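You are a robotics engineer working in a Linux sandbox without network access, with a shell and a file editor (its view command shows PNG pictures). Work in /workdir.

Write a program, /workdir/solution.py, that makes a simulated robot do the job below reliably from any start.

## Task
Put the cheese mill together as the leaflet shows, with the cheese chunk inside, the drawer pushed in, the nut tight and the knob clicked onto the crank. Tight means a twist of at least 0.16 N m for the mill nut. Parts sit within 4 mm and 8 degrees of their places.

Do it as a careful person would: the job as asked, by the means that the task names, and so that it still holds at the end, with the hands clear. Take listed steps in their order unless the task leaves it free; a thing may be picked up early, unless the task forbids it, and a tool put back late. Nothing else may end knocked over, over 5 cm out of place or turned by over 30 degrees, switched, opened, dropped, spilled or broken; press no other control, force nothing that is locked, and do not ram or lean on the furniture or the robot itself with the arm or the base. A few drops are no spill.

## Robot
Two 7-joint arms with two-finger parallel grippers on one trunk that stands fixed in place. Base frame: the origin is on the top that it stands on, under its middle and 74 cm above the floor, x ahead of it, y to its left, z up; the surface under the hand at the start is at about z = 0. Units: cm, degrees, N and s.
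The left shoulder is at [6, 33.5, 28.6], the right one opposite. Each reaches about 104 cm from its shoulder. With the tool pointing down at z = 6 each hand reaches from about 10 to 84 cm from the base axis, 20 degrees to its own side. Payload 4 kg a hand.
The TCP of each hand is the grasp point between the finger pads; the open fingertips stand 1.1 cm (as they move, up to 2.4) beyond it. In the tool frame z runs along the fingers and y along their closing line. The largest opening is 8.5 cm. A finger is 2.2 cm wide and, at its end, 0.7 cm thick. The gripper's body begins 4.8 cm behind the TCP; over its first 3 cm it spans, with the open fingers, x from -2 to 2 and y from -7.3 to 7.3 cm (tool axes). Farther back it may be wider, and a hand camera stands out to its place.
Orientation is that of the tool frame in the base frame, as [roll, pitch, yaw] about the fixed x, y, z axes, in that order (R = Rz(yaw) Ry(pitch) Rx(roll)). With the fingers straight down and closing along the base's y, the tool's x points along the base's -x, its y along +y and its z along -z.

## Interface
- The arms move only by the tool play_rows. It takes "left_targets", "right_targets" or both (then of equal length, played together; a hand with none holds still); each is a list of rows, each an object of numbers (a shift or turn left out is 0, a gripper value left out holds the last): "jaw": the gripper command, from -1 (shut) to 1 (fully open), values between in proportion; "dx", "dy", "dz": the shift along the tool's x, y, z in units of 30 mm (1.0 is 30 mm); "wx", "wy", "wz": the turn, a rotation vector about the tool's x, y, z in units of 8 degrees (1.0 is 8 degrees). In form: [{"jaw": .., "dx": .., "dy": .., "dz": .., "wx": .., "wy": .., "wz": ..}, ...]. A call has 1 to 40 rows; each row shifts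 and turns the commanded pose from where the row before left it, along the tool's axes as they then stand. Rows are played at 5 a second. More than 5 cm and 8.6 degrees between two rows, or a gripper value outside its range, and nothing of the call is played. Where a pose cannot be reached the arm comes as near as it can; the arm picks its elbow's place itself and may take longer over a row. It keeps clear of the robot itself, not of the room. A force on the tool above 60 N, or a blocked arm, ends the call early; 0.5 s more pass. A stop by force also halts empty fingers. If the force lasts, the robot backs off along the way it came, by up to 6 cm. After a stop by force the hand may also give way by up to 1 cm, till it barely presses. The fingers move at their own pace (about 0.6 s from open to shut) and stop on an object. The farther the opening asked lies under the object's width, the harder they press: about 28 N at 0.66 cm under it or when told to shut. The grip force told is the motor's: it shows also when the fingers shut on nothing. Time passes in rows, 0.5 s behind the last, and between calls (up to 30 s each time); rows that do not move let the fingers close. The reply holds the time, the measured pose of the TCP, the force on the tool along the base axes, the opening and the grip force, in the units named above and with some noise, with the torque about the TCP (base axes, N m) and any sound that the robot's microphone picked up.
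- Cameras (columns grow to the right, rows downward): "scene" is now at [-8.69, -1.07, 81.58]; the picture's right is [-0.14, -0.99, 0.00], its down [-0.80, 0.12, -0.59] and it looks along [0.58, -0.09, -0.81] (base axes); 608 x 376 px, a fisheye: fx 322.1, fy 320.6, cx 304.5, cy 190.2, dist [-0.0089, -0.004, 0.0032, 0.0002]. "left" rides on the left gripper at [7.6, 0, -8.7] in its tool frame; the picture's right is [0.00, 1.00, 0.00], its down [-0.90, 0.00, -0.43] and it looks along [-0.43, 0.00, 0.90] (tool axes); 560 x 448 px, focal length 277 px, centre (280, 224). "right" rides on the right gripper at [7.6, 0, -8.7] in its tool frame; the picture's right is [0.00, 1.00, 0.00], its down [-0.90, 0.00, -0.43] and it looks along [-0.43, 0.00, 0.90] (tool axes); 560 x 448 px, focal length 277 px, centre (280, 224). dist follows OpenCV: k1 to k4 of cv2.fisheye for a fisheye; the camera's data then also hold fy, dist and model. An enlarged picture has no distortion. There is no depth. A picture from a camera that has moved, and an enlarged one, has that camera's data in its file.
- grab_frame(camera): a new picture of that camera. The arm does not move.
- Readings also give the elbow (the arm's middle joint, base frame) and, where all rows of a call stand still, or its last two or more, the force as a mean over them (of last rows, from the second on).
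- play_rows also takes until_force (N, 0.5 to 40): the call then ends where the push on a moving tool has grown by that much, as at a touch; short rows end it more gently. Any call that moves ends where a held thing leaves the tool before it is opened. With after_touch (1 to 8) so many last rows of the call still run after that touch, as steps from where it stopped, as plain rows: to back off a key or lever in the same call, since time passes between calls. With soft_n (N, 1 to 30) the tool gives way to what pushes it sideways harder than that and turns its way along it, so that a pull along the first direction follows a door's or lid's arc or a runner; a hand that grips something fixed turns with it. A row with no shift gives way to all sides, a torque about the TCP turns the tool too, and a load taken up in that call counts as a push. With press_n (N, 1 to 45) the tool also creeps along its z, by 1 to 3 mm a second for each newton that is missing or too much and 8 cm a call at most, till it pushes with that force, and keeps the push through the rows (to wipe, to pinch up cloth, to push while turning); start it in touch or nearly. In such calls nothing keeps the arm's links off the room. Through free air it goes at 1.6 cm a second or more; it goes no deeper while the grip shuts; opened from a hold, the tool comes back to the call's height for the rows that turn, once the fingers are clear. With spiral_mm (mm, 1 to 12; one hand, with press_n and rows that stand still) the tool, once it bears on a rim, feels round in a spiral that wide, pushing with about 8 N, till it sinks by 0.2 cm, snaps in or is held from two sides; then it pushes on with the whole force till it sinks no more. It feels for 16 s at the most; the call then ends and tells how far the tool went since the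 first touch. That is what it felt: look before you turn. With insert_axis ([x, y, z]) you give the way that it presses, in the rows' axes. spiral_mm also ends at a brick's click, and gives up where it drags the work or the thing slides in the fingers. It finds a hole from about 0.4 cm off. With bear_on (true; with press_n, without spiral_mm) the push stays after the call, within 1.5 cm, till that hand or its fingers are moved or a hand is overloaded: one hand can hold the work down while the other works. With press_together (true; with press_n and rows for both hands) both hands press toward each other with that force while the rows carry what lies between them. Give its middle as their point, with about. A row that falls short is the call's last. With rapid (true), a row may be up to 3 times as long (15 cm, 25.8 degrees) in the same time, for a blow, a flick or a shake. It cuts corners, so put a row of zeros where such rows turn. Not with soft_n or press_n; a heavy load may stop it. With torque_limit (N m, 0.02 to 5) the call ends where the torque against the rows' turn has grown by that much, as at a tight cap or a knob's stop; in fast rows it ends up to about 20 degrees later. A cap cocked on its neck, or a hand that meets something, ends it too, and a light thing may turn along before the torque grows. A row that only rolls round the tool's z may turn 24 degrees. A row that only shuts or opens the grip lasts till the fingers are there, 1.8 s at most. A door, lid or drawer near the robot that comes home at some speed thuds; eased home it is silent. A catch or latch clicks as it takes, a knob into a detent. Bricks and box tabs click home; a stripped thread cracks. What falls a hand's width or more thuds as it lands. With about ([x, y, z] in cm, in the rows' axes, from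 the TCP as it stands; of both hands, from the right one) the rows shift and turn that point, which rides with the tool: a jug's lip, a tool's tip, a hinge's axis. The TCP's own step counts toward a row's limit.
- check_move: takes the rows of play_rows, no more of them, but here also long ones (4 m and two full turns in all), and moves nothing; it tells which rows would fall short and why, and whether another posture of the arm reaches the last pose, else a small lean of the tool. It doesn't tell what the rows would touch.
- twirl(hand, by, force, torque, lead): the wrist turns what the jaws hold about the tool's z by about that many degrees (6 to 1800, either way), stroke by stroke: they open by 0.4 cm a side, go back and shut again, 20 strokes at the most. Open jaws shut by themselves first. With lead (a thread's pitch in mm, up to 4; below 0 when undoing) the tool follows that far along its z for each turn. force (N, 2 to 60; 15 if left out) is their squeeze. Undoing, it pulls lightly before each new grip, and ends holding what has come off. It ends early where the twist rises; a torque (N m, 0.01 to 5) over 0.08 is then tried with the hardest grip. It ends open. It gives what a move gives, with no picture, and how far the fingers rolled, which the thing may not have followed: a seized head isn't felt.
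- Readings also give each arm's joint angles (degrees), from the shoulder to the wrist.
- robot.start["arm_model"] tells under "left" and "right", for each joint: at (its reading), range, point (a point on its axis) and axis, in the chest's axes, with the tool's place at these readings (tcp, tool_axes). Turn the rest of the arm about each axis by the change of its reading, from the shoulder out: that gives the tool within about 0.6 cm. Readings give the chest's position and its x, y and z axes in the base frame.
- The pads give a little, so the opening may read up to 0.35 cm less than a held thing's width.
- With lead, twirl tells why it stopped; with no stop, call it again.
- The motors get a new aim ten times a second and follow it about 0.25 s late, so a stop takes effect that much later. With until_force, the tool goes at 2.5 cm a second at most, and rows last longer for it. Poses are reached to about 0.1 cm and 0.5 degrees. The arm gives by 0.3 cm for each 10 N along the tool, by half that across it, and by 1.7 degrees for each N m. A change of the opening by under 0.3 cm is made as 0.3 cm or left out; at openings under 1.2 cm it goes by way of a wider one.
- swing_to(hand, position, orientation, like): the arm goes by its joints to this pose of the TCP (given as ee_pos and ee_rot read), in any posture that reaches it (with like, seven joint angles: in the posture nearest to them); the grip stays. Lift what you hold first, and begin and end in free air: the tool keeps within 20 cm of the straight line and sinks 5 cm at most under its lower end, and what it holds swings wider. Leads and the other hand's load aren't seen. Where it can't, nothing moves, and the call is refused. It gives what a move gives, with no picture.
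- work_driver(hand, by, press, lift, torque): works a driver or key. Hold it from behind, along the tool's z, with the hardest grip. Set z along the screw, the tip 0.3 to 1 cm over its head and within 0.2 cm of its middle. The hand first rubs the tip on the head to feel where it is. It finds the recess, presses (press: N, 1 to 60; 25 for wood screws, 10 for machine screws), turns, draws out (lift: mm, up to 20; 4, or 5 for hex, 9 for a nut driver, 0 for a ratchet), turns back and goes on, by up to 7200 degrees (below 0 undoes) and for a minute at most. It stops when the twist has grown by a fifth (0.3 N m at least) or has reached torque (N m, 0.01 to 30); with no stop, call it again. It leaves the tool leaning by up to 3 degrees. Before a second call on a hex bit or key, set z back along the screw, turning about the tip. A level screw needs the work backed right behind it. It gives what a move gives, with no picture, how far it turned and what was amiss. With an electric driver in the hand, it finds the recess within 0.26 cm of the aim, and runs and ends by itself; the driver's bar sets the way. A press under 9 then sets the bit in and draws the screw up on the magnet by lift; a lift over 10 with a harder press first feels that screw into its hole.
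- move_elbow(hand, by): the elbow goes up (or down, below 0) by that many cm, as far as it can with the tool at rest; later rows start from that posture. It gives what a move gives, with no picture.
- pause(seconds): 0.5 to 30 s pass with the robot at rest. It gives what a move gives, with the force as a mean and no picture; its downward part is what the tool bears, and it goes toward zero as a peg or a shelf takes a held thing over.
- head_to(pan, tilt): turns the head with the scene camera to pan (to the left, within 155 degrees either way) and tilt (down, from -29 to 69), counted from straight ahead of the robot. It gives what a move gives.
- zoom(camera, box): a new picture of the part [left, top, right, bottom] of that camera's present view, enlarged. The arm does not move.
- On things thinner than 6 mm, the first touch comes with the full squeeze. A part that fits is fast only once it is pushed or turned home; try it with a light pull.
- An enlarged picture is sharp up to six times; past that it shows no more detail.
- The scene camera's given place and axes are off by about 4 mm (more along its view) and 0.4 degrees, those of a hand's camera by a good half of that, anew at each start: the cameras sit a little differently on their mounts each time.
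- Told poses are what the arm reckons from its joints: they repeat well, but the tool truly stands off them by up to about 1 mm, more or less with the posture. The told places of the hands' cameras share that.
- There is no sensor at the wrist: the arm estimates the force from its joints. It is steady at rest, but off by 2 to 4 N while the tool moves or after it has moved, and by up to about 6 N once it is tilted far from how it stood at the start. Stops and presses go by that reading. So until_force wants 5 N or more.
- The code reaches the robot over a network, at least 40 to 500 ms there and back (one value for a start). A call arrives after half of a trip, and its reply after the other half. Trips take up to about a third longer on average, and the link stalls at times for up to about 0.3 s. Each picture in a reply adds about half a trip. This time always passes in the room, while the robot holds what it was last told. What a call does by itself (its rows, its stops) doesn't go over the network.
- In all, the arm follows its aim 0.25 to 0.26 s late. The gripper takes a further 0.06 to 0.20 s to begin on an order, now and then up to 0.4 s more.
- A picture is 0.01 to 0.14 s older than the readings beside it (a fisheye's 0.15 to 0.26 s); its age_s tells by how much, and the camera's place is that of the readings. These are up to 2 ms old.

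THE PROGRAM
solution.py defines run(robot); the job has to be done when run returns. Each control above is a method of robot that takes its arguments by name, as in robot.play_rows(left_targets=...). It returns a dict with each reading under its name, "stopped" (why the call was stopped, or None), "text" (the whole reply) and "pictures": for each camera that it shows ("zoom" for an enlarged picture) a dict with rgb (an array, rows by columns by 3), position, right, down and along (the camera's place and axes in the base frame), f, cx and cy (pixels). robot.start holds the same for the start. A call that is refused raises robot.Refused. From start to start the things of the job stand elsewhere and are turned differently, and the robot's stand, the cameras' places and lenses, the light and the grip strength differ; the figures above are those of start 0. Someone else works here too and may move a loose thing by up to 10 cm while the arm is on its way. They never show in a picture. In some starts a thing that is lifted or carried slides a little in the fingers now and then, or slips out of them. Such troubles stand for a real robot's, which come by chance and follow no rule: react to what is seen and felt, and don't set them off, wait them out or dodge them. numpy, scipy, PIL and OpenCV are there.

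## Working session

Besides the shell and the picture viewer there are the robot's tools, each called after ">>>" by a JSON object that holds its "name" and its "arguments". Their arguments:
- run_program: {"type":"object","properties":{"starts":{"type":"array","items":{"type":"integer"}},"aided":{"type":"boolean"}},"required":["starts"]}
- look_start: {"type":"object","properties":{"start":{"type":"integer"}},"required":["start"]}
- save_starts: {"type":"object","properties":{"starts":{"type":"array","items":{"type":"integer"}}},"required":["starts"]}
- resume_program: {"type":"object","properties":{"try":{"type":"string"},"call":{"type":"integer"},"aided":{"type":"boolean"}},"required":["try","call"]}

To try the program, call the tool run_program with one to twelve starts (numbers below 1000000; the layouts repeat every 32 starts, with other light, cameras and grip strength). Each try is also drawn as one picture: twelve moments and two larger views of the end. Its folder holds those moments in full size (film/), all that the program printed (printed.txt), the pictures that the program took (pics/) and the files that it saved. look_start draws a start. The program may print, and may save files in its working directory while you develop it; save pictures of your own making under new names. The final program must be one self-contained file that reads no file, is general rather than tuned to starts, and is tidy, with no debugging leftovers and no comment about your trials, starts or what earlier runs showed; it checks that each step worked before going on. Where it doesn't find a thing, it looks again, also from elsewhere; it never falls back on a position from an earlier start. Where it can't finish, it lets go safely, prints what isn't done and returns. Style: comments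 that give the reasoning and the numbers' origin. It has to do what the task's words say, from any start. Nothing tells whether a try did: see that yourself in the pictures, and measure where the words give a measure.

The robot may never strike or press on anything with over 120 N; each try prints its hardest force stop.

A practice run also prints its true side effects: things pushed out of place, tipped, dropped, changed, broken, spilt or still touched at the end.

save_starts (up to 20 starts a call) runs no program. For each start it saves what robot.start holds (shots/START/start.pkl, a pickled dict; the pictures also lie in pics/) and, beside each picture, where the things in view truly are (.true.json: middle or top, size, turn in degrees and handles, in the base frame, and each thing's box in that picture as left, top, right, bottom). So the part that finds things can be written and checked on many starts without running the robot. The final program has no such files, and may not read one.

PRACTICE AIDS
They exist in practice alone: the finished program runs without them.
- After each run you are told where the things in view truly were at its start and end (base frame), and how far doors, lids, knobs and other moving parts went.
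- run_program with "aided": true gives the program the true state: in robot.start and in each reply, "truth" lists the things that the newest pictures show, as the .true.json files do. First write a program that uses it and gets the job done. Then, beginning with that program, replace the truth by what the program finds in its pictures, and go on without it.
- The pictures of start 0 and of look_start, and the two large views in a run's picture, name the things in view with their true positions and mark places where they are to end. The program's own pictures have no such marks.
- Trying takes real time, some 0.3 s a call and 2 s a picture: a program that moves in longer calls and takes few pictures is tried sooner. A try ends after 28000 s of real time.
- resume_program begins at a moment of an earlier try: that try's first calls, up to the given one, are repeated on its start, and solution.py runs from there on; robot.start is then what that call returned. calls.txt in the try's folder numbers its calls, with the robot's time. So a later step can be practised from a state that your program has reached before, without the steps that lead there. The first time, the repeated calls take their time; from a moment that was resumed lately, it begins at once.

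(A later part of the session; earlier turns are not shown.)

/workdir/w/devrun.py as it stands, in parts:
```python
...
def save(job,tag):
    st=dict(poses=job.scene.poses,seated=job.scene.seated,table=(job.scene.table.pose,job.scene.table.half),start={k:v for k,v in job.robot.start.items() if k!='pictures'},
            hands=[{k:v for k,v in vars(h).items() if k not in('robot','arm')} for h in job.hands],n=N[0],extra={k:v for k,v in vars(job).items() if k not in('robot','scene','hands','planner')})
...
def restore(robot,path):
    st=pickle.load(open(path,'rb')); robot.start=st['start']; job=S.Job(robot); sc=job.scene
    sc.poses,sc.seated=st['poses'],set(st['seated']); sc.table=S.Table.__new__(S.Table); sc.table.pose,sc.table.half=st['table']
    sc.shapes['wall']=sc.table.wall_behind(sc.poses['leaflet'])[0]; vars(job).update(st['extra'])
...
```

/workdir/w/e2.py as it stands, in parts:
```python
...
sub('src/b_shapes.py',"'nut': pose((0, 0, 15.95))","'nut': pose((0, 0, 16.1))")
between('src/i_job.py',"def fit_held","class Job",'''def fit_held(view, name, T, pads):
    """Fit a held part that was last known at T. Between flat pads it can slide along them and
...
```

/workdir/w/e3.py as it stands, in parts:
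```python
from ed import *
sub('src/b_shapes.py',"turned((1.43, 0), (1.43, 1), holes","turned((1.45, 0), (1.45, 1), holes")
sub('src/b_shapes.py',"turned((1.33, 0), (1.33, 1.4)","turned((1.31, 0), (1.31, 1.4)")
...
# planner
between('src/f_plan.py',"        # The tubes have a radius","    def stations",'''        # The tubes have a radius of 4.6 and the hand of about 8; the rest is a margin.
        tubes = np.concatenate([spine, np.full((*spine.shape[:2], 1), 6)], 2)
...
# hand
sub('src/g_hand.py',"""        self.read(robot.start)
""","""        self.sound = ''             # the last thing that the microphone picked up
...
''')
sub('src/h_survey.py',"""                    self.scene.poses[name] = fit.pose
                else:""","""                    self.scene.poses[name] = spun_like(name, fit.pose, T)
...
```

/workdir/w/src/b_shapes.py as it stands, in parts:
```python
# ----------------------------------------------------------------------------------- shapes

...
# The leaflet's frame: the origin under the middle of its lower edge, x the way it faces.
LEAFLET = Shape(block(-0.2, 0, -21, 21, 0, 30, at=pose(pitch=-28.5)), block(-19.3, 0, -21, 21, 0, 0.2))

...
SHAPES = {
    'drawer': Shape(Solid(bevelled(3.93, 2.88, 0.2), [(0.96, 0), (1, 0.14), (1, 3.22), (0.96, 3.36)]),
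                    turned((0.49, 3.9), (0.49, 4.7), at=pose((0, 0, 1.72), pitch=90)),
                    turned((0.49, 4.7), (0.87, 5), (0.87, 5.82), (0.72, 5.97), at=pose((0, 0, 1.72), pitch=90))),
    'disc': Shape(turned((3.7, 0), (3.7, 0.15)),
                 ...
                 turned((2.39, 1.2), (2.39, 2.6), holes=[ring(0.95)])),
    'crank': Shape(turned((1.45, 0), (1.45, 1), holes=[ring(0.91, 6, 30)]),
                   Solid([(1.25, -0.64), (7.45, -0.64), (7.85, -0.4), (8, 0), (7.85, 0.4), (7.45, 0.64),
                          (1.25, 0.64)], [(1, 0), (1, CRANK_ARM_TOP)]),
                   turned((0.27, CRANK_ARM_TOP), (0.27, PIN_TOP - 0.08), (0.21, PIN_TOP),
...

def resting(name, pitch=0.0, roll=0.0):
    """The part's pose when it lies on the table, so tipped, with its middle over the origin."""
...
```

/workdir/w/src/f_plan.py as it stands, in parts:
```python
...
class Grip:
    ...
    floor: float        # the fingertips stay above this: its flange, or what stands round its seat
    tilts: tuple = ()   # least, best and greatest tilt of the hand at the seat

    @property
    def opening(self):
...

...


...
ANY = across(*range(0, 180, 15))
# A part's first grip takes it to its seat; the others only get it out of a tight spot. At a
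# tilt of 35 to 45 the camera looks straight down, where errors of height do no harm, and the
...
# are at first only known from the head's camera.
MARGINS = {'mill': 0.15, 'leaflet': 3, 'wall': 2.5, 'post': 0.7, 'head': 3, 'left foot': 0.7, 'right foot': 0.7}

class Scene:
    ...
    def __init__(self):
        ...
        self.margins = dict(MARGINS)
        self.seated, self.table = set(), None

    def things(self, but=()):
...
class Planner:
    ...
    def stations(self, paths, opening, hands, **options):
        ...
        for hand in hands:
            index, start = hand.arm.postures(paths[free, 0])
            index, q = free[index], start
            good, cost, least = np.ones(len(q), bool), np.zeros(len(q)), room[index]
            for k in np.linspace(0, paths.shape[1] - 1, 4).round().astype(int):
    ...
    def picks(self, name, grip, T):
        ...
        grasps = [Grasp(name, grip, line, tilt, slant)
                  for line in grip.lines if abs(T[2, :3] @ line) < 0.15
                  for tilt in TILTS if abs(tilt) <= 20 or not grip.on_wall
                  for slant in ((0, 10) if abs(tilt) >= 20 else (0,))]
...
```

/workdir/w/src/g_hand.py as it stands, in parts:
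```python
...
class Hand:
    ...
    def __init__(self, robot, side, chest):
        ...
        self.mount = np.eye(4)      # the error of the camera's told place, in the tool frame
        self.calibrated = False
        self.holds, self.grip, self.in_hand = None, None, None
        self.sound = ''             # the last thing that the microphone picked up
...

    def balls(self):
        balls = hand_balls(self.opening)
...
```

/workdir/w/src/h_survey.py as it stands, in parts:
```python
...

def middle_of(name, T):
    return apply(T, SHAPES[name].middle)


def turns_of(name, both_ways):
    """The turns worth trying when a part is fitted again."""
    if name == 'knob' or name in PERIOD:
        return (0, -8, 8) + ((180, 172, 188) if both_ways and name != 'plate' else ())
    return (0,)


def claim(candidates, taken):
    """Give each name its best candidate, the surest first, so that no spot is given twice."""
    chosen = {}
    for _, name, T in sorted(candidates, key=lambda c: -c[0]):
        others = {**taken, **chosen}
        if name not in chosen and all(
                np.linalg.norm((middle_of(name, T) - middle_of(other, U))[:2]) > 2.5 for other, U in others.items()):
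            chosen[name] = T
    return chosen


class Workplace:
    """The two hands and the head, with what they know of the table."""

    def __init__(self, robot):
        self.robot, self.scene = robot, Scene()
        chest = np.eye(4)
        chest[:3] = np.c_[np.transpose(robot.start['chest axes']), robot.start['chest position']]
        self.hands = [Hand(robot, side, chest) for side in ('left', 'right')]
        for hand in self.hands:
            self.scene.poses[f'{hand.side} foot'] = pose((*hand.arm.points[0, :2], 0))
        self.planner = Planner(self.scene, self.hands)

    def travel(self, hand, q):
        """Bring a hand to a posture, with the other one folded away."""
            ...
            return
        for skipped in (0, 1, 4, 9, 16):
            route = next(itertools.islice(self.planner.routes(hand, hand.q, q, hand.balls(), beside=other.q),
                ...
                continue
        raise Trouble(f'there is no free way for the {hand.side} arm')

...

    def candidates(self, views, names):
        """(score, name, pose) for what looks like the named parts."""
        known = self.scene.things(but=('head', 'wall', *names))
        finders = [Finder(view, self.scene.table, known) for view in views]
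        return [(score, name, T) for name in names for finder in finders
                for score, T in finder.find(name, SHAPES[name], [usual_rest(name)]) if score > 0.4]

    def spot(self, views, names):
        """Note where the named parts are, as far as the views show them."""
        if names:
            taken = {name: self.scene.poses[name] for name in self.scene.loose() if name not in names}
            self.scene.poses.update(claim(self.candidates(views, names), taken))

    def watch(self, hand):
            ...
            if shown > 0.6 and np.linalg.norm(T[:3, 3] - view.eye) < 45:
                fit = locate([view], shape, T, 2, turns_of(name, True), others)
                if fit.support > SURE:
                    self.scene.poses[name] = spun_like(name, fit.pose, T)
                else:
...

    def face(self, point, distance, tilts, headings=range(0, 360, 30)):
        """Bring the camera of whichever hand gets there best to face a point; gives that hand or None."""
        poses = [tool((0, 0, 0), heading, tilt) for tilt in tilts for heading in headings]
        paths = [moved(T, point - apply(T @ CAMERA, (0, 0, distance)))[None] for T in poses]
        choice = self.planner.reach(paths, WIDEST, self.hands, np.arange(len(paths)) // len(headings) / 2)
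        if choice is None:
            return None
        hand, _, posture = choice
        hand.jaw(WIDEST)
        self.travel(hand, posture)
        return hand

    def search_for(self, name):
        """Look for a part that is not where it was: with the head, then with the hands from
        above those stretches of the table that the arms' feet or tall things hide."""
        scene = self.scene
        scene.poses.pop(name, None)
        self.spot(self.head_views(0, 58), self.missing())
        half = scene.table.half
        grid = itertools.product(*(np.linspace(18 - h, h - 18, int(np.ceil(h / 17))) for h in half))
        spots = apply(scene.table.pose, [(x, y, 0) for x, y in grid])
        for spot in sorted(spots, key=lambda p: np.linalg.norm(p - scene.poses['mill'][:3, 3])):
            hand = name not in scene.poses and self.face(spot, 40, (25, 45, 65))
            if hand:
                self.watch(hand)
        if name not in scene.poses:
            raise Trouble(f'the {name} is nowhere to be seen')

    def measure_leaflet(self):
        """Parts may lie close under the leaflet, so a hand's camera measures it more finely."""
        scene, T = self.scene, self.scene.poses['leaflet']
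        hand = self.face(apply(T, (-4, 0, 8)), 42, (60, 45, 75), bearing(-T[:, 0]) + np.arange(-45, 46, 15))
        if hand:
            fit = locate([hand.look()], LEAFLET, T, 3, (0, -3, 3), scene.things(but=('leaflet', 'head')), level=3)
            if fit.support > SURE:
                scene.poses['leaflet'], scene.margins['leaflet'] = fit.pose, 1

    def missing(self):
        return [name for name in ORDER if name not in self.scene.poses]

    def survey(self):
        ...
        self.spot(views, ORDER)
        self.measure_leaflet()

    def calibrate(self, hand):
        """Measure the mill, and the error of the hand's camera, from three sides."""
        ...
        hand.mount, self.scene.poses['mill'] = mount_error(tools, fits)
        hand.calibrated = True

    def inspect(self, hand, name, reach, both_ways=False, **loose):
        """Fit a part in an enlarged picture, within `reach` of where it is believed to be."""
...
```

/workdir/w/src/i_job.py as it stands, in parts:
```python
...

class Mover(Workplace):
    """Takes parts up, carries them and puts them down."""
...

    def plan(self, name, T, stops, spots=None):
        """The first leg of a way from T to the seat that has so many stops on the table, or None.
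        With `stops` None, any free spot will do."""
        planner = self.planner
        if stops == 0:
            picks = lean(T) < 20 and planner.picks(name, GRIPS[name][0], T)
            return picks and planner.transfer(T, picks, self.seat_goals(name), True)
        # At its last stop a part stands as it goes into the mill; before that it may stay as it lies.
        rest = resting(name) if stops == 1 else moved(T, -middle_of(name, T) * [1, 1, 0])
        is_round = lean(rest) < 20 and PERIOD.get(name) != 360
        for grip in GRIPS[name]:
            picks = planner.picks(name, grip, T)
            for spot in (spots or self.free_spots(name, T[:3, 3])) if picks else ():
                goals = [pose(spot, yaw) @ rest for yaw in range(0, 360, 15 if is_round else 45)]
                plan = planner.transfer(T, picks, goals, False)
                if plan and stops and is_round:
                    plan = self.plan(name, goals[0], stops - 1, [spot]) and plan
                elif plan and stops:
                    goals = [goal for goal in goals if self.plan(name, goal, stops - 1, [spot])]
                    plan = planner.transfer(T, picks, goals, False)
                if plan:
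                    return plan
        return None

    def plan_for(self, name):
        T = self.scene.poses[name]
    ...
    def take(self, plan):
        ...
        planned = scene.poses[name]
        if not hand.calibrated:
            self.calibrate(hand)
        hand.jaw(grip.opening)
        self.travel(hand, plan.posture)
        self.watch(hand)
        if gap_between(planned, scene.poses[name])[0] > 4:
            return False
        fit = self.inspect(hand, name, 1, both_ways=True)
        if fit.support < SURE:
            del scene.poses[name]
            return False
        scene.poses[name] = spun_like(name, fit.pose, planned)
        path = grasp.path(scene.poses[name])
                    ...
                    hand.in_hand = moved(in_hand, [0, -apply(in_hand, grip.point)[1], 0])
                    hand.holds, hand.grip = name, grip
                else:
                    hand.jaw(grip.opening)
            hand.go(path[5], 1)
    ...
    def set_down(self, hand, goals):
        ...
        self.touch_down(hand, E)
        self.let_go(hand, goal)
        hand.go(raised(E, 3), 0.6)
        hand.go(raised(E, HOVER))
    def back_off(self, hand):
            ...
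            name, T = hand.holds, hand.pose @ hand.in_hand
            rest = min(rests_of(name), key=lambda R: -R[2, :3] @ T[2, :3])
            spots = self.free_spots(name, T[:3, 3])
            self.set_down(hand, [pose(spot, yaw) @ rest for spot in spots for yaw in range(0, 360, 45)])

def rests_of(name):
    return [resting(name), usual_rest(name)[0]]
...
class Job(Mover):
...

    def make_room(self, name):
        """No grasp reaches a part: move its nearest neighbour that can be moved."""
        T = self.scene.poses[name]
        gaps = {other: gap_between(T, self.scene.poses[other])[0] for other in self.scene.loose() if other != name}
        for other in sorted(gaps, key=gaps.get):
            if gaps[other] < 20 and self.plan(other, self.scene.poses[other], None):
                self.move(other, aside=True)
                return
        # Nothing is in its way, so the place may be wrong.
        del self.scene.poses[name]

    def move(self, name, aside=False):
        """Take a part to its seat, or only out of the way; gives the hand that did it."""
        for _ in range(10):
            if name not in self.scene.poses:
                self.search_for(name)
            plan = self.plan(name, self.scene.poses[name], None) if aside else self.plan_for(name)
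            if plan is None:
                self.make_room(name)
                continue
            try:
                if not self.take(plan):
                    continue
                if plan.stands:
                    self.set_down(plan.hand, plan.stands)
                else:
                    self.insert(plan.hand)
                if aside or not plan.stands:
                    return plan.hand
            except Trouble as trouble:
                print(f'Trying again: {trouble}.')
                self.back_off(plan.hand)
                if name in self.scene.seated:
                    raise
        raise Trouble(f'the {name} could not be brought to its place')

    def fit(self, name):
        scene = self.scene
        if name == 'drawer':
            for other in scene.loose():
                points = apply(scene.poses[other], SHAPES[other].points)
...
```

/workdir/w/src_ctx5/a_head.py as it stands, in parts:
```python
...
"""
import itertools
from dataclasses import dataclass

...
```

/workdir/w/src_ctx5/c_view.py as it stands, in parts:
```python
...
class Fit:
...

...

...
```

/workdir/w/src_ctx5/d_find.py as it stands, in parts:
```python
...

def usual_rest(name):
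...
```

```bash
cd /workdir/w; cat > e4.py <<'E'
from ed import *
B='src/b_shapes.py'
sub(B,"block(-0.2, 0, -21, 21, 0, 30, at=pose(pitch=-28.5))","block(-0.2, 0, -21, 21, 0, 30.5, at=pose(pitch=-30.2))")
sub(B,"""(1, 3.22), (0.96, 3.36)]),
""","""(1, 3.22), (0.96, 3.36)]),
                    block(-3.66, 3.66, -2.61, 2.61, 3.06, 3.36, opaque=False),      # the rim's inner edge
""")
sub(B,"turned((1.45, 0), (1.45, 1), holes=[ring(0.91, 6, 30)])","turned((1.44, 0), (1.44, 1.03), holes=[ring(0.9, 6, 30)])")
sub(B,"""[(1.25, -0.64), (7.45, -0.64), (7.85, -0.4), (8, 0), (7.85, 0.4), (7.45, 0.64),
                          (1.25, 0.64)]""","""[(1.25, -0.65), (7.45, -0.65), (7.85, -0.4), (8, 0), (7.85, 0.4), (7.45, 0.65),
                          (1.25, 0.65)]""")
between(B,"def resting(",None,'''def middle_of(name, T):
    return apply(T, SHAPES[name].middle)


def resting(name, pitch=0.0, roll=0.0, spin=0.0):
    """The part's pose on the table, so spun about its own z and tipped, with its middle over the origin."""
    T = pose(pitch=pitch, roll=roll) @ pose(yaw=spin)
    x, y, _ = middle_of(name, T)
    return moved(T, [-x, -y, -apply(T, SHAPES[name].corners)[:, 2].min()])


# The ways in which a part can lie after a fall, upright first. The odd angles are those at which
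# two of its edges touch the table. Barrel, nut and cheese are the same either end up.
RESTS = {name: [resting(name, *angles) for angles in [(), *fallen]] for name, fallen in {
    'drawer': [(0, 90), (0, -90), (180,), (-90,)], 'disc': [(153.4,)], 'cheese': [(90,), (-90,)],
    'barrel': [(90,)], 'plate': [(111.2, 0, 30)], 'lid': [(180,)], 'crank': [(186,)], 'nut': [(90,)],
    'knob': [(95,), (77.7,), (180,)]}.items()}


def period_of(name, T):
    """The turn about the vertical after which a part that lies at T looks the same."""
    return PERIOD.get(name, 0) if not 15 < lean(T) < 165 else 360


def settled(name, T):
    """The rest into which a part falls from the pose T."""
    rest = max(RESTS[name], key=lambda R: R[2, :3] @ T[2, :3])
    turn = T[:3, :3] @ rest[:3, :3].T
    return pose((*middle_of(name, T)[:2], 0), bearing([turn[0, 0] + turn[1, 1], turn[1, 0] - turn[0, 1]])) @ rest


''')
C='src/c_view.py'
sub(C,"""    info: np.ndarray    # inverse""","""    length: float       # of the outline that is seen, in pixels
    info: np.ndarray    # inverse""")
sub(C,"return Fit(T, support, seen, info)","return Fit(T, support, seen, shown, info)")
between('src/d_find.py',"def usual_rest",None,"")
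F='src/f_plan.py'
sub(F,"""    tilts: tuple = ()   # least, best and greatest tilt of the hand at the seat
""","""    tilts: tuple = ()   # least, best and greatest tilt of the hand at the seat
    leans: tuple = (0, 180)     # it is only for a part that leans by so much
""")
between(F,"# A part's first grip","BITE = ","""UPRIGHT, FALLEN, OVERTURNED = (0, 20), (20, 180), (120, 180)
# A part's first grip takes it to its seat; the others get it out of a tight spot or set it up
# after a fall. At a tilt of 35 to 45 the camera looks straight down, where errors of height do no
# harm, and the spindle passes in front of the gripper. The nut is screwed along the tool.
GRIPS = {
    'drawer': [Grip((0.2, 0, 2.3), 5.8, across(90), 0, (-35, 35, 60)), Grip((2.9, 0, 2.5), 5.8, across(90), 0),
               Grip((-3.78, 0, 2.7), 0.3, across(0), 0.6, leans=UPRIGHT),
               *(Grip((0.3, y, 2.7), 0.3, across(90), 0.6, leans=UPRIGHT) for y in (-2.75, 2.75)),
               *(Grip((0, y, z), 7.9, across(0), 0, leans=FALLEN) for z in (2.6, 0.8) for y in (-2.2, 2.2))],
    'disc': [Grip((0, 0, 1.3), 1.6, ANY, 0.15, (35, 45, 60), UPRIGHT),
             Grip((0, 0, 0.1), 7.4, ANY, 0, leans=OVERTURNED)],
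    'cheese': [Grip((0, 0, 2.4), 4.1, across(90), 1.1, (-20, 35, 60)), Grip((0, 0, 2.4), 1.84, across(0), 0)],
    'barrel': [Grip((0, 0, 6.2), 7.4, ANY, 4, (20, 35, 60))],
    'plate': [Grip((0, 0, 5.5), 1.5, across(0, 60, 120), 4, (0, 35, 60))],
    'lid': [Grip((0, 0, 2.2), 4.78, ANY, 1.25, (0, 35, 45), UPRIGHT),
            Grip((0, 0, 0.9), 7.52, ANY, 0, leans=OVERTURNED)],
    # The crank's hub holds firmly only in line with the flats of its hexagon.
    'crank': [Grip((0, 0, 0.8), 2.85, across(60, 120), 0, (0, 0, 20), UPRIGHT),
              *(Grip((x, 0, 0.3), 1.3, across(90), -0.1) for x in (3, 5.4))],
    'nut': [Grip((0, 0, 1.2), 2.66, ANY, 0, (0, 0, 0)), Grip((0, 0, 1.6), 2.66, ANY, 0, leans=FALLEN)],
    'knob': [Grip((0, 0, 2.2), 2.5, ANY, 0, (0, 0, 0)), Grip((0, 0, 1.55), 3.1, [(0, 0, 1), (0, 0, -1)], 0)],
}
TILTS = (0, 10, 20, 35, 45, 60, -10, -20, -35, -45)
""")
sub(F,"'left foot': 0.7, 'right foot': 0.7}","'left foot': 2, 'right foot': 2}")
sub(F,"for line in grip.lines if abs(T[2, :3] @ line) < 0.15\n","for line in grip.lines if abs(T[2, :3] @ line) < 0.15 and grip.leans[0] <= lean(T) <= grip.leans[1]\n")
sub(F,"""        self.seated, self.table = set(), None
""","""        self.seated, self.handled, self.table = set(), set(), None
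""")
sub(F,"""            index, start = hand.arm.postures(paths[free, 0])
            index, q = free[index], start
""","""            allowed = np.array([i for i in free if not hand.was_refused(paths[i, 0])], int)
            index, start = hand.arm.postures(paths[allowed, 0])
            index, q = allowed[index], start
""")
G='src/g_hand.py'
sub(G,"""        self.calibrated = False
""","""        self.refused = []           # poses to which the robot found no way
""")
sub(G,"""    def balls(self):""","""    def was_refused(self, T):
        return any(length < 6 and angle < 40 for length, angle in (gap_between(T, U) for U in self.refused))

    def balls(self):""")
H='src/h_survey.py'
between(H,"def middle_of","def claim",'''def turns_of(name, T, roughly):
    """The turns worth trying when a part is fitted again; from afar its two ends may be mixed up."""
    period = period_of(name, T)
    if period == 60 and roughly:
        return range(-24, 25, 8)
    return (0,) if not period else (0, -8, 8, 180, 172, 188) if roughly else (0, -8, 8)


''')
sub(H,"turns_of(name, True)","turns_of(name, T, True)")
sub(H,"both_ways=False, **loose","roughly=False, **loose")
sub(H,"turns_of(name, both_ways)","turns_of(name, T, roughly)")
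sub(H,"for skipped in (0, 1, 4, 9, 16):","for skipped in (0, 2, 9):")
sub(H,"""        raise Trouble(f'there is no free way""","""        hand.refused.append(hand.arm.pose_at(q))
        raise Trouble(f'there is no free way""")
between(H,"    def candidates(self","    def spot(self",'''    def candidates(self, views, names):
        """(score, name, pose) for what looks like the named parts, the best first."""
        scene, found = self.scene, []
        finders = [Finder(view, scene.table, scene.things(but=('head', 'wall', *names))) for view in views]
        for name, finder in itertools.product(names, finders):
            # The parts are laid out upright, but for the knob, which lies on its side.
            rests = RESTS[name] if name in scene.handled else [RESTS[name][name == 'knob']]
            found += [(score, name, T) for score, T in
                      finder.find(name, SHAPES[name], [(R, period_of(name, R)) for R in rests]) if score > 0.35]
        return sorted(found, key=lambda c: -c[0])

''')
sub(H,"""    \"\"\"Give each name its best candidate, the surest first, so that no spot is given twice.\"\"\"
    chosen = {}
    for _, name, T in sorted(candidates, key=lambda c: -c[0]):
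        others = {**taken, **chosen}
        if name not in chosen and all(
                np.linalg.norm((middle_of(name, T) - middle_of(other, U))[:2]) > 2.5 for other, U in others.items()):
            chosen[name] = T
    return chosen
""","""    \"\"\"Give each name its best candidate, the surest first, so that no spot is given twice.\"\"\"
    chosen = {}
    for _, name, T in candidates:
        if name not in chosen and is_apart(middle_of(name, T), {**taken, **chosen}.items()):
            chosen[name] = T
    return chosen
""")
sub(H,"def claim(",'''def is_apart(point, parts):
    """Whether a point is too far from all these (name, pose) to be one of them."""
    return all(np.linalg.norm((point - middle_of(name, T))[:2]) > 2.5 for name, T in parts)


def claim(''')
between(H,"    def face(self","    def measure_leaflet",'''    def face(self, point, distance, tilts, headings=range(0, 360, 30)):
        """Bring the camera of whichever hand gets there best to face a point; gives that hand or None."""
        poses = [tool((0, 0, 0), heading, tilt) for tilt in tilts for heading in headings]
        paths = [moved(T, point - apply(T @ CAMERA, (0, 0, distance)))[None] for T in poses]
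        for _ in range(3):
            choice = self.planner.reach(paths, WIDEST, self.hands, np.arange(len(paths)) // len(headings) / 2)
            if choice is None:
                break
            hand, _, posture = choice
            hand.jaw(WIDEST)
            with contextlib.suppress(Barred):
                self.travel(hand, posture)
                return hand
        return None

    def identify(self, name, point):
        """Look closely at a point from two sides, to tell whether the part is there and how it lies."""
        scene, shape, views, headings = self.scene, SHAPES[name], [], np.arange(0, 360, 30)
        for _ in range(2):
            hand = self.face(point, 27, (0, 20, 35, 50), headings) or self.face(point, 40, (20, 45, 65), headings)
            if hand:
                views.append(hand.look(point, shape.radius + 3))
                headings = bearing(hand.pose[:, 0]) + np.array([50, 70, 90, 110, -50, -70, -90, -110])
        others, fits = scene.things(but=['head']), []
        for _, _, T in self.candidates(views, [name])[:12]:
            if is_apart(middle_of(name, T), ((other, scene.poses[other]) for other in scene.loose())):
                fits.append(refine(views, shape, T, looseness(T), 0.4, others))
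                # It may also lean on something or lie on the mill's base plate.
                leaning = refine(views, shape, T, looseness(T, height=0.7, tip=8), 0.8, others)
                if leaning.support > fits[-1].support + 0.15:
                    fits.append(leaning)
        # An edge speaks for a pose as far as it is found more often than by chance, which is about 0.25.
        best = max(fits, key=lambda f: (f.support - 0.25) * f.length, default=None)
        if best and best.support > SURE:
            scene.poses[name] = best.pose
        return name in scene.poses

    def outlooks(self, near):
        """Views of the table: of the place where a part was last, then from the head, then from
        the hands over all those stretches that the arms' feet or tall things may hide."""
        scene = self.scene
        hand = self.face(near * [1, 1, 0], 40, (25, 45, 65))
        if hand:
            yield [hand.look()]
        yield self.head_views(0, 58)
        grid = itertools.product(*(np.linspace(18 - h, h - 18, int(np.ceil(h / 17))) for h in scene.table.half))
        for spot in sorted(apply(scene.table.pose, [(x, y, 0) for x, y in grid]), key=lambda p: np.linalg.norm(p - near)):
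            hand = self.face(spot, 40, (25, 45, 65))
            if hand:
                yield [hand.look()]

    def search_for(self, name):
        """Find a part that has fallen, has been moved or has not been seen yet."""
        scene, tried = self.scene, []
        for views in self.outlooks(scene.poses.pop(name, scene.poses['mill'])[:3, 3]):
            self.spot(views, [other for other in self.missing() if other != name])
            for _, _, T in self.candidates(views, [name])[:4]:
                point = middle_of(name, T)
                if is_apart(point, tried + [(other, scene.poses[other]) for other in scene.loose()]):
                    tried.append((name, T))
                    if self.identify(name, point):
                        return
        raise Trouble(f'the {name} is nowhere to be seen')

''')
sub(H,"raise Trouble(f'there is no free way","raise Barred(f'there is no free way")
sub(H,"""        self.measure_leaflet()

""","""        for hand in self.hands:
            self.calibrate(hand)
        self.measure_leaflet()

""")
sub(H,"""        hand.calibrated = True
""","")
sub('src/a_head.py',"import itertools\n","import contextlib\nimport itertools\n")
J='src/i_job.py'
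between(J,"    def plan(self","    def plan_for",'''    def plan(self, name, T, stops, spots=None):
        """The first leg of a way from T to the seat that has so many stops on the table, or None.
        With `stops` None, any free spot will do."""
        planner = self.planner
        if stops == 0:
            picks = lean(T) < 20 and planner.picks(name, GRIPS[name][0], T)
            return picks and planner.transfer(T, picks, self.seat_goals(name), True)
        choices = list(filter(None, (planner.picks(name, grip, T) for grip in GRIPS[name])))
        for rest, picks in itertools.product(stands(name, T, stops), choices):
            step = 45 if period_of(name, rest) == 360 else 15
            for spot in spots or self.free_spots(name, T[:3, 3]):
                goals = [pose(spot, yaw) @ rest for yaw in range(0, 360, step)]
                plan = planner.transfer(T, picks, goals, False)
                if plan and stops and period_of(name, settled(name, rest)) < 360:
                    plan = self.plan(name, settled(name, goals[0]), stops - 1, [spot]) and plan
                elif plan and stops:
                    goals = [goal for goal in goals if self.plan(name, settled(name, goal), stops - 1, [spot])]
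                    plan = planner.transfer(T, picks, goals, False)
                if plan:
                    return plan
        return None

''')
sub(J,"class Mover(",'''def stands(name, T, stops):
    """How a part that lies at T may be put down, so many stops before its seat."""
    as_it_lies = [settled(name, T) for T in [T]]
    return RESTS[name]


class Mover(''')
between(J,"def stands(","class Mover(",'''def stands(name, T, stops):
    """How a part that lies at T may be put down, so many stops before its seat."""
    if stops != 1:
        nearest = sorted(RESTS[name], key=lambda R: -R[2, :3] @ T[2, :3])
        return nearest if stops else nearest[:1]
    # Near the table the hand can tip by only 120 degrees. A flat part that lies on its back is
    # stood on its rim, well past its balance, and let go.
    tips = (45, -45, 55, -55, 65, -65) if name in ('disc', 'lid', 'crank') and lean(T) > 120 else (0,)
    return [resting(name, tip) for tip in tips]


''')
sub(J,"""        if not hand.calibrated:
            self.calibrate(hand)
""","")
between(J,"        if gap_between(planned, scene.poses[name])[0] > 4:","        scene.poses[name] = spun_like",'''        if gap_between(planned, scene.poses[name])[0] > 4:
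            return False
        fit = self.inspect(hand, name, 1, roughly=True)
        if fit.support < SURE:
            self.search_for(name)
            return False
''')
sub(J,"""                    hand.holds, hand.grip = name, grip
""","""                    hand.holds, hand.grip = name, grip
                    scene.handled.add(name)
""")
sub(J,"""        self.let_go(hand, goal)
        hand.go(raised(E, 3), 0.6)""","""        self.let_go(hand, settled(hand.holds, goal))
        hand.go(raised(E, 3), 0.6)""")
between(J,"            rest = min(rests_of(name)","            spots = self.free","            rest = stands(name, T, None)[0]\n")
between(J,"def rests_of(name)","# ------------------------------------------------------","")
between(J,"    def make_room","    def fit(self",'''    def make_room(self, name):
        """No grasp reaches a part: move its nearest neighbour that can be moved, or else look again."""
        T = self.scene.poses[name]
        gaps = {other: gap_between(T, self.scene.poses[other])[0] for other in self.scene.loose() if other != name}
        for other in sorted(gaps, key=gaps.get):
            if gaps[other] < 20 and self.plan(other, self.scene.poses[other], None):
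                self.move(other, aside=True)
                return
        self.search_for(name)

    def move(self, name, aside=False):
        """Take a part to its seat, or only out of the way; gives the hand that did it."""
        scene = self.scene
        for _ in range(10):
            if name not in scene.poses:
                self.search_for(name)
            plan = self.plan(name, scene.poses[name], None) if aside else self.plan_for(name)
            if plan is None:
                self.make_room(name)
                continue
            hand = plan.hand
            try:
                if not self.take(plan):
                    continue
                if plan.stands:
                    self.set_down(hand, plan.stands)
                else:
                    self.insert(hand)
                if aside or not plan.stands:
                    return hand
            except Slipped as trouble:
                print(f'Looking for it: {trouble}.')
                scene.poses[name] = settled(name, hand.pose @ hand.in_hand)
                self.back_off(hand)
                self.search_for(name)
            except Trouble as trouble:
                print(f'Trying again: {trouble}.')
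                self.back_off(hand)
                if name in scene.seated:
                    raise
        raise Trouble(f'the {name} could not be brought to its place')

''')
sub('devrun.py',"seated=job.scene.seated,","seated=job.scene.seated,handled=job.scene.handled,margins=job.scene.margins,")
sub('devrun.py',"    sc.poses,sc.seated=st","    sc.handled=st.get('handled',set()); sc.margins['leaflet']=1\n    sc.poses,sc.seated=st")
E
python3 e4.py; sh build.sh; cat > t28.py <<'E'
from t12 import *
def show(p): return 'NONE' if p is None else f'{p.hand.side[0]}{p.grasp.tilt}'+'s'*(p.grasp.slant>0)+'/g'+str([g is p.grasp.grip for g in GRIPS[p.grasp.name]].index(True))+(f'->{lean(p.stands[0]):.0f}' if p.stands else '')
s=int(sys.argv[1])
for n in sys.argv[2:] or ORDER:
    W,sc=setup(s,n)
    for k,R in list(enumerate(RESTS[n]))[1:]:
        line=f'{n} rest{k}:'
        for yaw in (10,130,250):
            t0=time.time(); spot=W.free_spots(n,sc.poses['mill'][:3,3])[yaw//100*2]; sc.poses[n]=pose(spot,yaw)@R
            line+=' '+show(W.plan_for(n))+f'({time.time()-t0:.0f}s)'
        print(line,flush=True)
E
export OMP_NUM_THREADS=1; (timeout 500 python3 t28.py 2 drawer disc cheese barrel > /tmp/a.txt 2>&1 & timeout 500 python3 t28.py 2 plate lid crank nut knob > /tmp/b.txt 2>&1; wait); cat /tmp/a.txt /tmp/b.txt
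```

```text
drawer rest1: l-45/g6->0(3s) l60/g6->0(3s) l60/g6->0(3s)
drawer rest2: r0/g5->90(18s) r-45/g5->0(3s) r-35/g5->0(3s)
plate rest1: l-35/g0->0(1s) r-45/g0->0(1s) r0/g0->111(7s)
lid rest1: l-45/g1->65(5s) r60/g1->65(5s) l60/g1->65(5s)
crank rest1: r-45/g2->55(6s) r-45/g2->55(4s) r60/g2->55(4s)
nut rest1: l-45/g0->0(2s) r45/g0->0(2s) l0/g0->90(17s)
knob rest1: l-35/g0->0(2s) r-45/g0->0(2s) r0/g0->95(17s)
knob rest2: l35/g0->0(2s) r-45/g0->0(2s) r0/g0->78(19s)
knob rest3: l-45/g0->95(47s) r-45/g0->95(38s) NONE(29s)
```

```bash
cd /workdir; wc -l w/src/*.py; cat w/build.sh; cat w/devrun.py
```

```text
  104 w/src/a_head.py
  205 w/src/b_shapes.py
  176 w/src/c_view.py
  146 w/src/d_find.py
  138 w/src/e_arm.py
  295 w/src/f_plan.py
  147 w/src/g_hand.py
  246 w/src/h_survey.py
  402 w/src/i_job.py
 1859 total
cd /workdir/w; cat src/*.py > sol.py
"""dev wrapper: logs calls and fits, saves the job's state at each step for resume_program"""
import sys,os,pickle,time,traceback,glob,re
os.environ.setdefault('OMP_NUM_THREADS','1')
sys.path.insert(0,'/workdir/w')
import numpy as np, cv2
import sol as S
from dev import truth,draw
from PIL import Image
cv2.setNumThreads(1)
LOG=None; N=[0]; TRUTH={}
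def log(*a):
    print(*a,file=LOG,flush=True)
def f2(v,k=2): return '['+' '.join(f'{x:.{k}f}' for x in v)+']'
def ps(T): return f2(T[:3,3])+' '+f2(S.Rotation.from_matrix(T[:3,:3]).as_euler('xyz',degrees=True),1)
class Proxy:
    def __init__(s,r): s._r=r; s.start=r.start; s.Refused=r.Refused
    def __getattr__(s,n):
        if n.startswith('_'): raise AttributeError(n)
        def f(**k):
            N[0]+=1
            try: r=getattr(s._r,n)(**k)
            except s.Refused as e: log(f'#{N[0]} {n} REFUSED {e}'); raise
            if r.get('truth'): TRUTH.update(truth(r['truth']))
            h=k.get('hand') or ('left' if 'left_targets' in k else 'right' if 'right_targets' in k else None)
            if h and h+'_ee_pos' in r:
                rows=k.get(h+'_targets'); o={a:b for a,b in k.items() if a not in('hand','position','orientation','like','left_targets','right_targets')}
                w=(f"jaw{rows[0]['jaw']:.2f}" if 'jaw' in rows[0] else f'{len(rows)}r') if rows else n
                extra=[l for l in r['text'].split('\n') if l and not re.match(r'(t:|left_|right_|chest|head pan|truth|left joints|right joints)',l)]
                log(f"#{N[0]} t{r['t']:.0f} {h[0]} {w} {o or ''} {f2(r[h+'_ee_pos'])} {f2(r[h+'_ee_rot'],1)} F{f2(r[h+'_contact_force'],0)} o{r[h+'_opening']}"+(' q'+f2(r[h+'_joint angles'],0) if n=='swing_to' else ''),' | '.join(extra)[:400])
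            return r
        return f
depth=[0]; K=[0]
def name_of(shape):
    for n,s in list(S.SHAPES.items())+[(k,v) for k,v in vars(S).items() if isinstance(v,S.Shape)]:
        if s is shape: return n
    return '?'
_n=name_of
def name_of(s): return _n(s).lower()
def wrap_fit(fn,oi):
    def g(views,shape,T,*a,**k):
        depth[0]+=1
        try: r=fn(views,shape,T,*a,**k)
        finally: depth[0]-=1
        caller=sys._getframe(1).f_code.co_name
        if depth[0]==0 and caller not in('find','<listcomp>','<genexpr>','fit_held'):
            n=name_of(shape); d=(r.pose-T)[:3,3]; K[0]+=1
            e=''
            if caller=='inspect' and sys._getframe(2).f_code.co_name=='check': caller='check'
            if n in TRUTH and caller in('inspect','watch','check','see_load','measure_leaflet'): e=' err'+f2(S.apply(r.pose,shape.middle)-S.apply(TRUTH[n],shape.middle))
            log(f'   fit{K[0]} {caller} {n} sup {r.support:.2f} seen {r.seen:.2f} {ps(r.pose)} moved {f2(d)} {S.gap_between(T,r.pose)[1]:.1f}deg'+e)
            if caller!='watch' or r.support<S.SURE:
                others=k.get('others',a[oi] if len(a)>oi else ())
                Image.fromarray(draw(views[0],[(shape,r.pose)],1,others)).save(f'fit{K[0]:03d}_{caller}_{n}.jpg',quality=88)
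                v=views[0]; sl=v._slopes; v._slopes={}
                pickle.dump((v.rgb,v.eye,v.axes,v.f,v.centre,n,T,r.pose,JOB[0] and {h.side:(h.pose,h.opening,h.holds,h.in_hand) for h in JOB[0].hands},JOB[0] and JOB[0].scene.poses),open(f'fit{K[0]:03d}.pkl','wb')); v._slopes=sl
        return r
    return g
S.refine=wrap_fit(S.refine,2); S.locate=wrap_fit(S.locate,2)
_fh=S.fit_held
def _fh2(views,shape,T,pads): return _fh(views[0],name_of(shape),T,pads)
_w=wrap_fit(_fh2,9)
def see_load(view,name,T,pads): return _w([view],S.SHAPES[name],T,pads)
S.fit_held=see_load
JOB=[None]; S.log=log
def save(job,tag):
    st=dict(poses=job.scene.poses,seated=job.scene.seated,handled=job.scene.handled,margins=job.scene.margins,table=(job.scene.table.pose,job.scene.table.half),start={k:v for k,v in job.robot.start.items() if k!='pictures'},
            hands=[{k:v for k,v in vars(h).items() if k not in('robot','arm')} for h in job.hands],n=N[0],extra={k:v for k,v in vars(job).items() if k not in('robot','scene','hands','planner')})
    pickle.dump(st,open(f'state_{tag}.pkl','wb')); log(f'== {tag} at call {N[0]} cpu {time.process_time():.0f}')
def restore(robot,path):
    st=pickle.load(open(path,'rb')); robot.start=st['start']; job=S.Job(robot); sc=job.scene
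    sc.handled=st.get('handled',set()); sc.margins['leaflet']=1
    sc.poses,sc.seated=st['poses'],set(st['seated']); sc.table=S.Table.__new__(S.Table); sc.table.pose,sc.table.half=st['table']
    sc.shapes['wall']=sc.table.wall_behind(sc.poses['leaflet'])[0]; vars(job).update(st['extra'])
    for h,d in zip(job.hands,st['hands']): vars(h).update(d)
    N[0]=st['n']; return job
def trace(cls,*names):
    for n in names:
        def mk(fn,n):
            def g(self,*a,**k):
                if n=='fit': save(self,a[0])
                log('>',n,*[x if isinstance(x,str) else (f'{x.grasp.name} {x.hand.side} w{x.grasp.grip.width} tilt {x.grasp.tilt} slant {x.grasp.slant} seat {not x.stands}' if isinstance(x,S.Plan) else getattr(x,'side','')) for x in a])
                JOB[0]=self
                try: r=fn(self,*a,**k)
                except S.Trouble as e: log('!! Trouble in',n,':',e); raise
                if n=='calibrate': log('   mount',f2(S.twist_between(S.CAMERA,a[0].mount@S.CAMERA)*[1,1,1,57.3,57.3,57.3]),'mill',ps(self.scene.poses['mill']))
                if r is False: log('< False')
                return r
            return g
        if hasattr(cls,n): setattr(cls,n,mk(getattr(cls,n),n))
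trace(S.Job,'measure_leaflet','identify','fit','take','insert','set_down','push_drawer','calibrate','search_for','screw','back_off','make_room','press_knob')
def begin(robot):
    global LOG
    LOG=open('log.txt','w'); return Proxy(robot)
def main(robot,upto=None,resume=None):
    robot=begin(robot)
    try:
        if resume:
            job=restore(robot,resume); first=S.ORDER.index(resume.split('state_')[1][:-4])
        else:
            job=S.Job(robot); job.survey(); first=0
        for name in S.ORDER[first:S.ORDER.index(upto)+1 if upto else None]: job.fit(name)
        save(job,'end')
        if not upto: job.withdraw()
    except Exception as e:
        log(traceback.format_exc()); print('EXC',repr(e)[:200])
```

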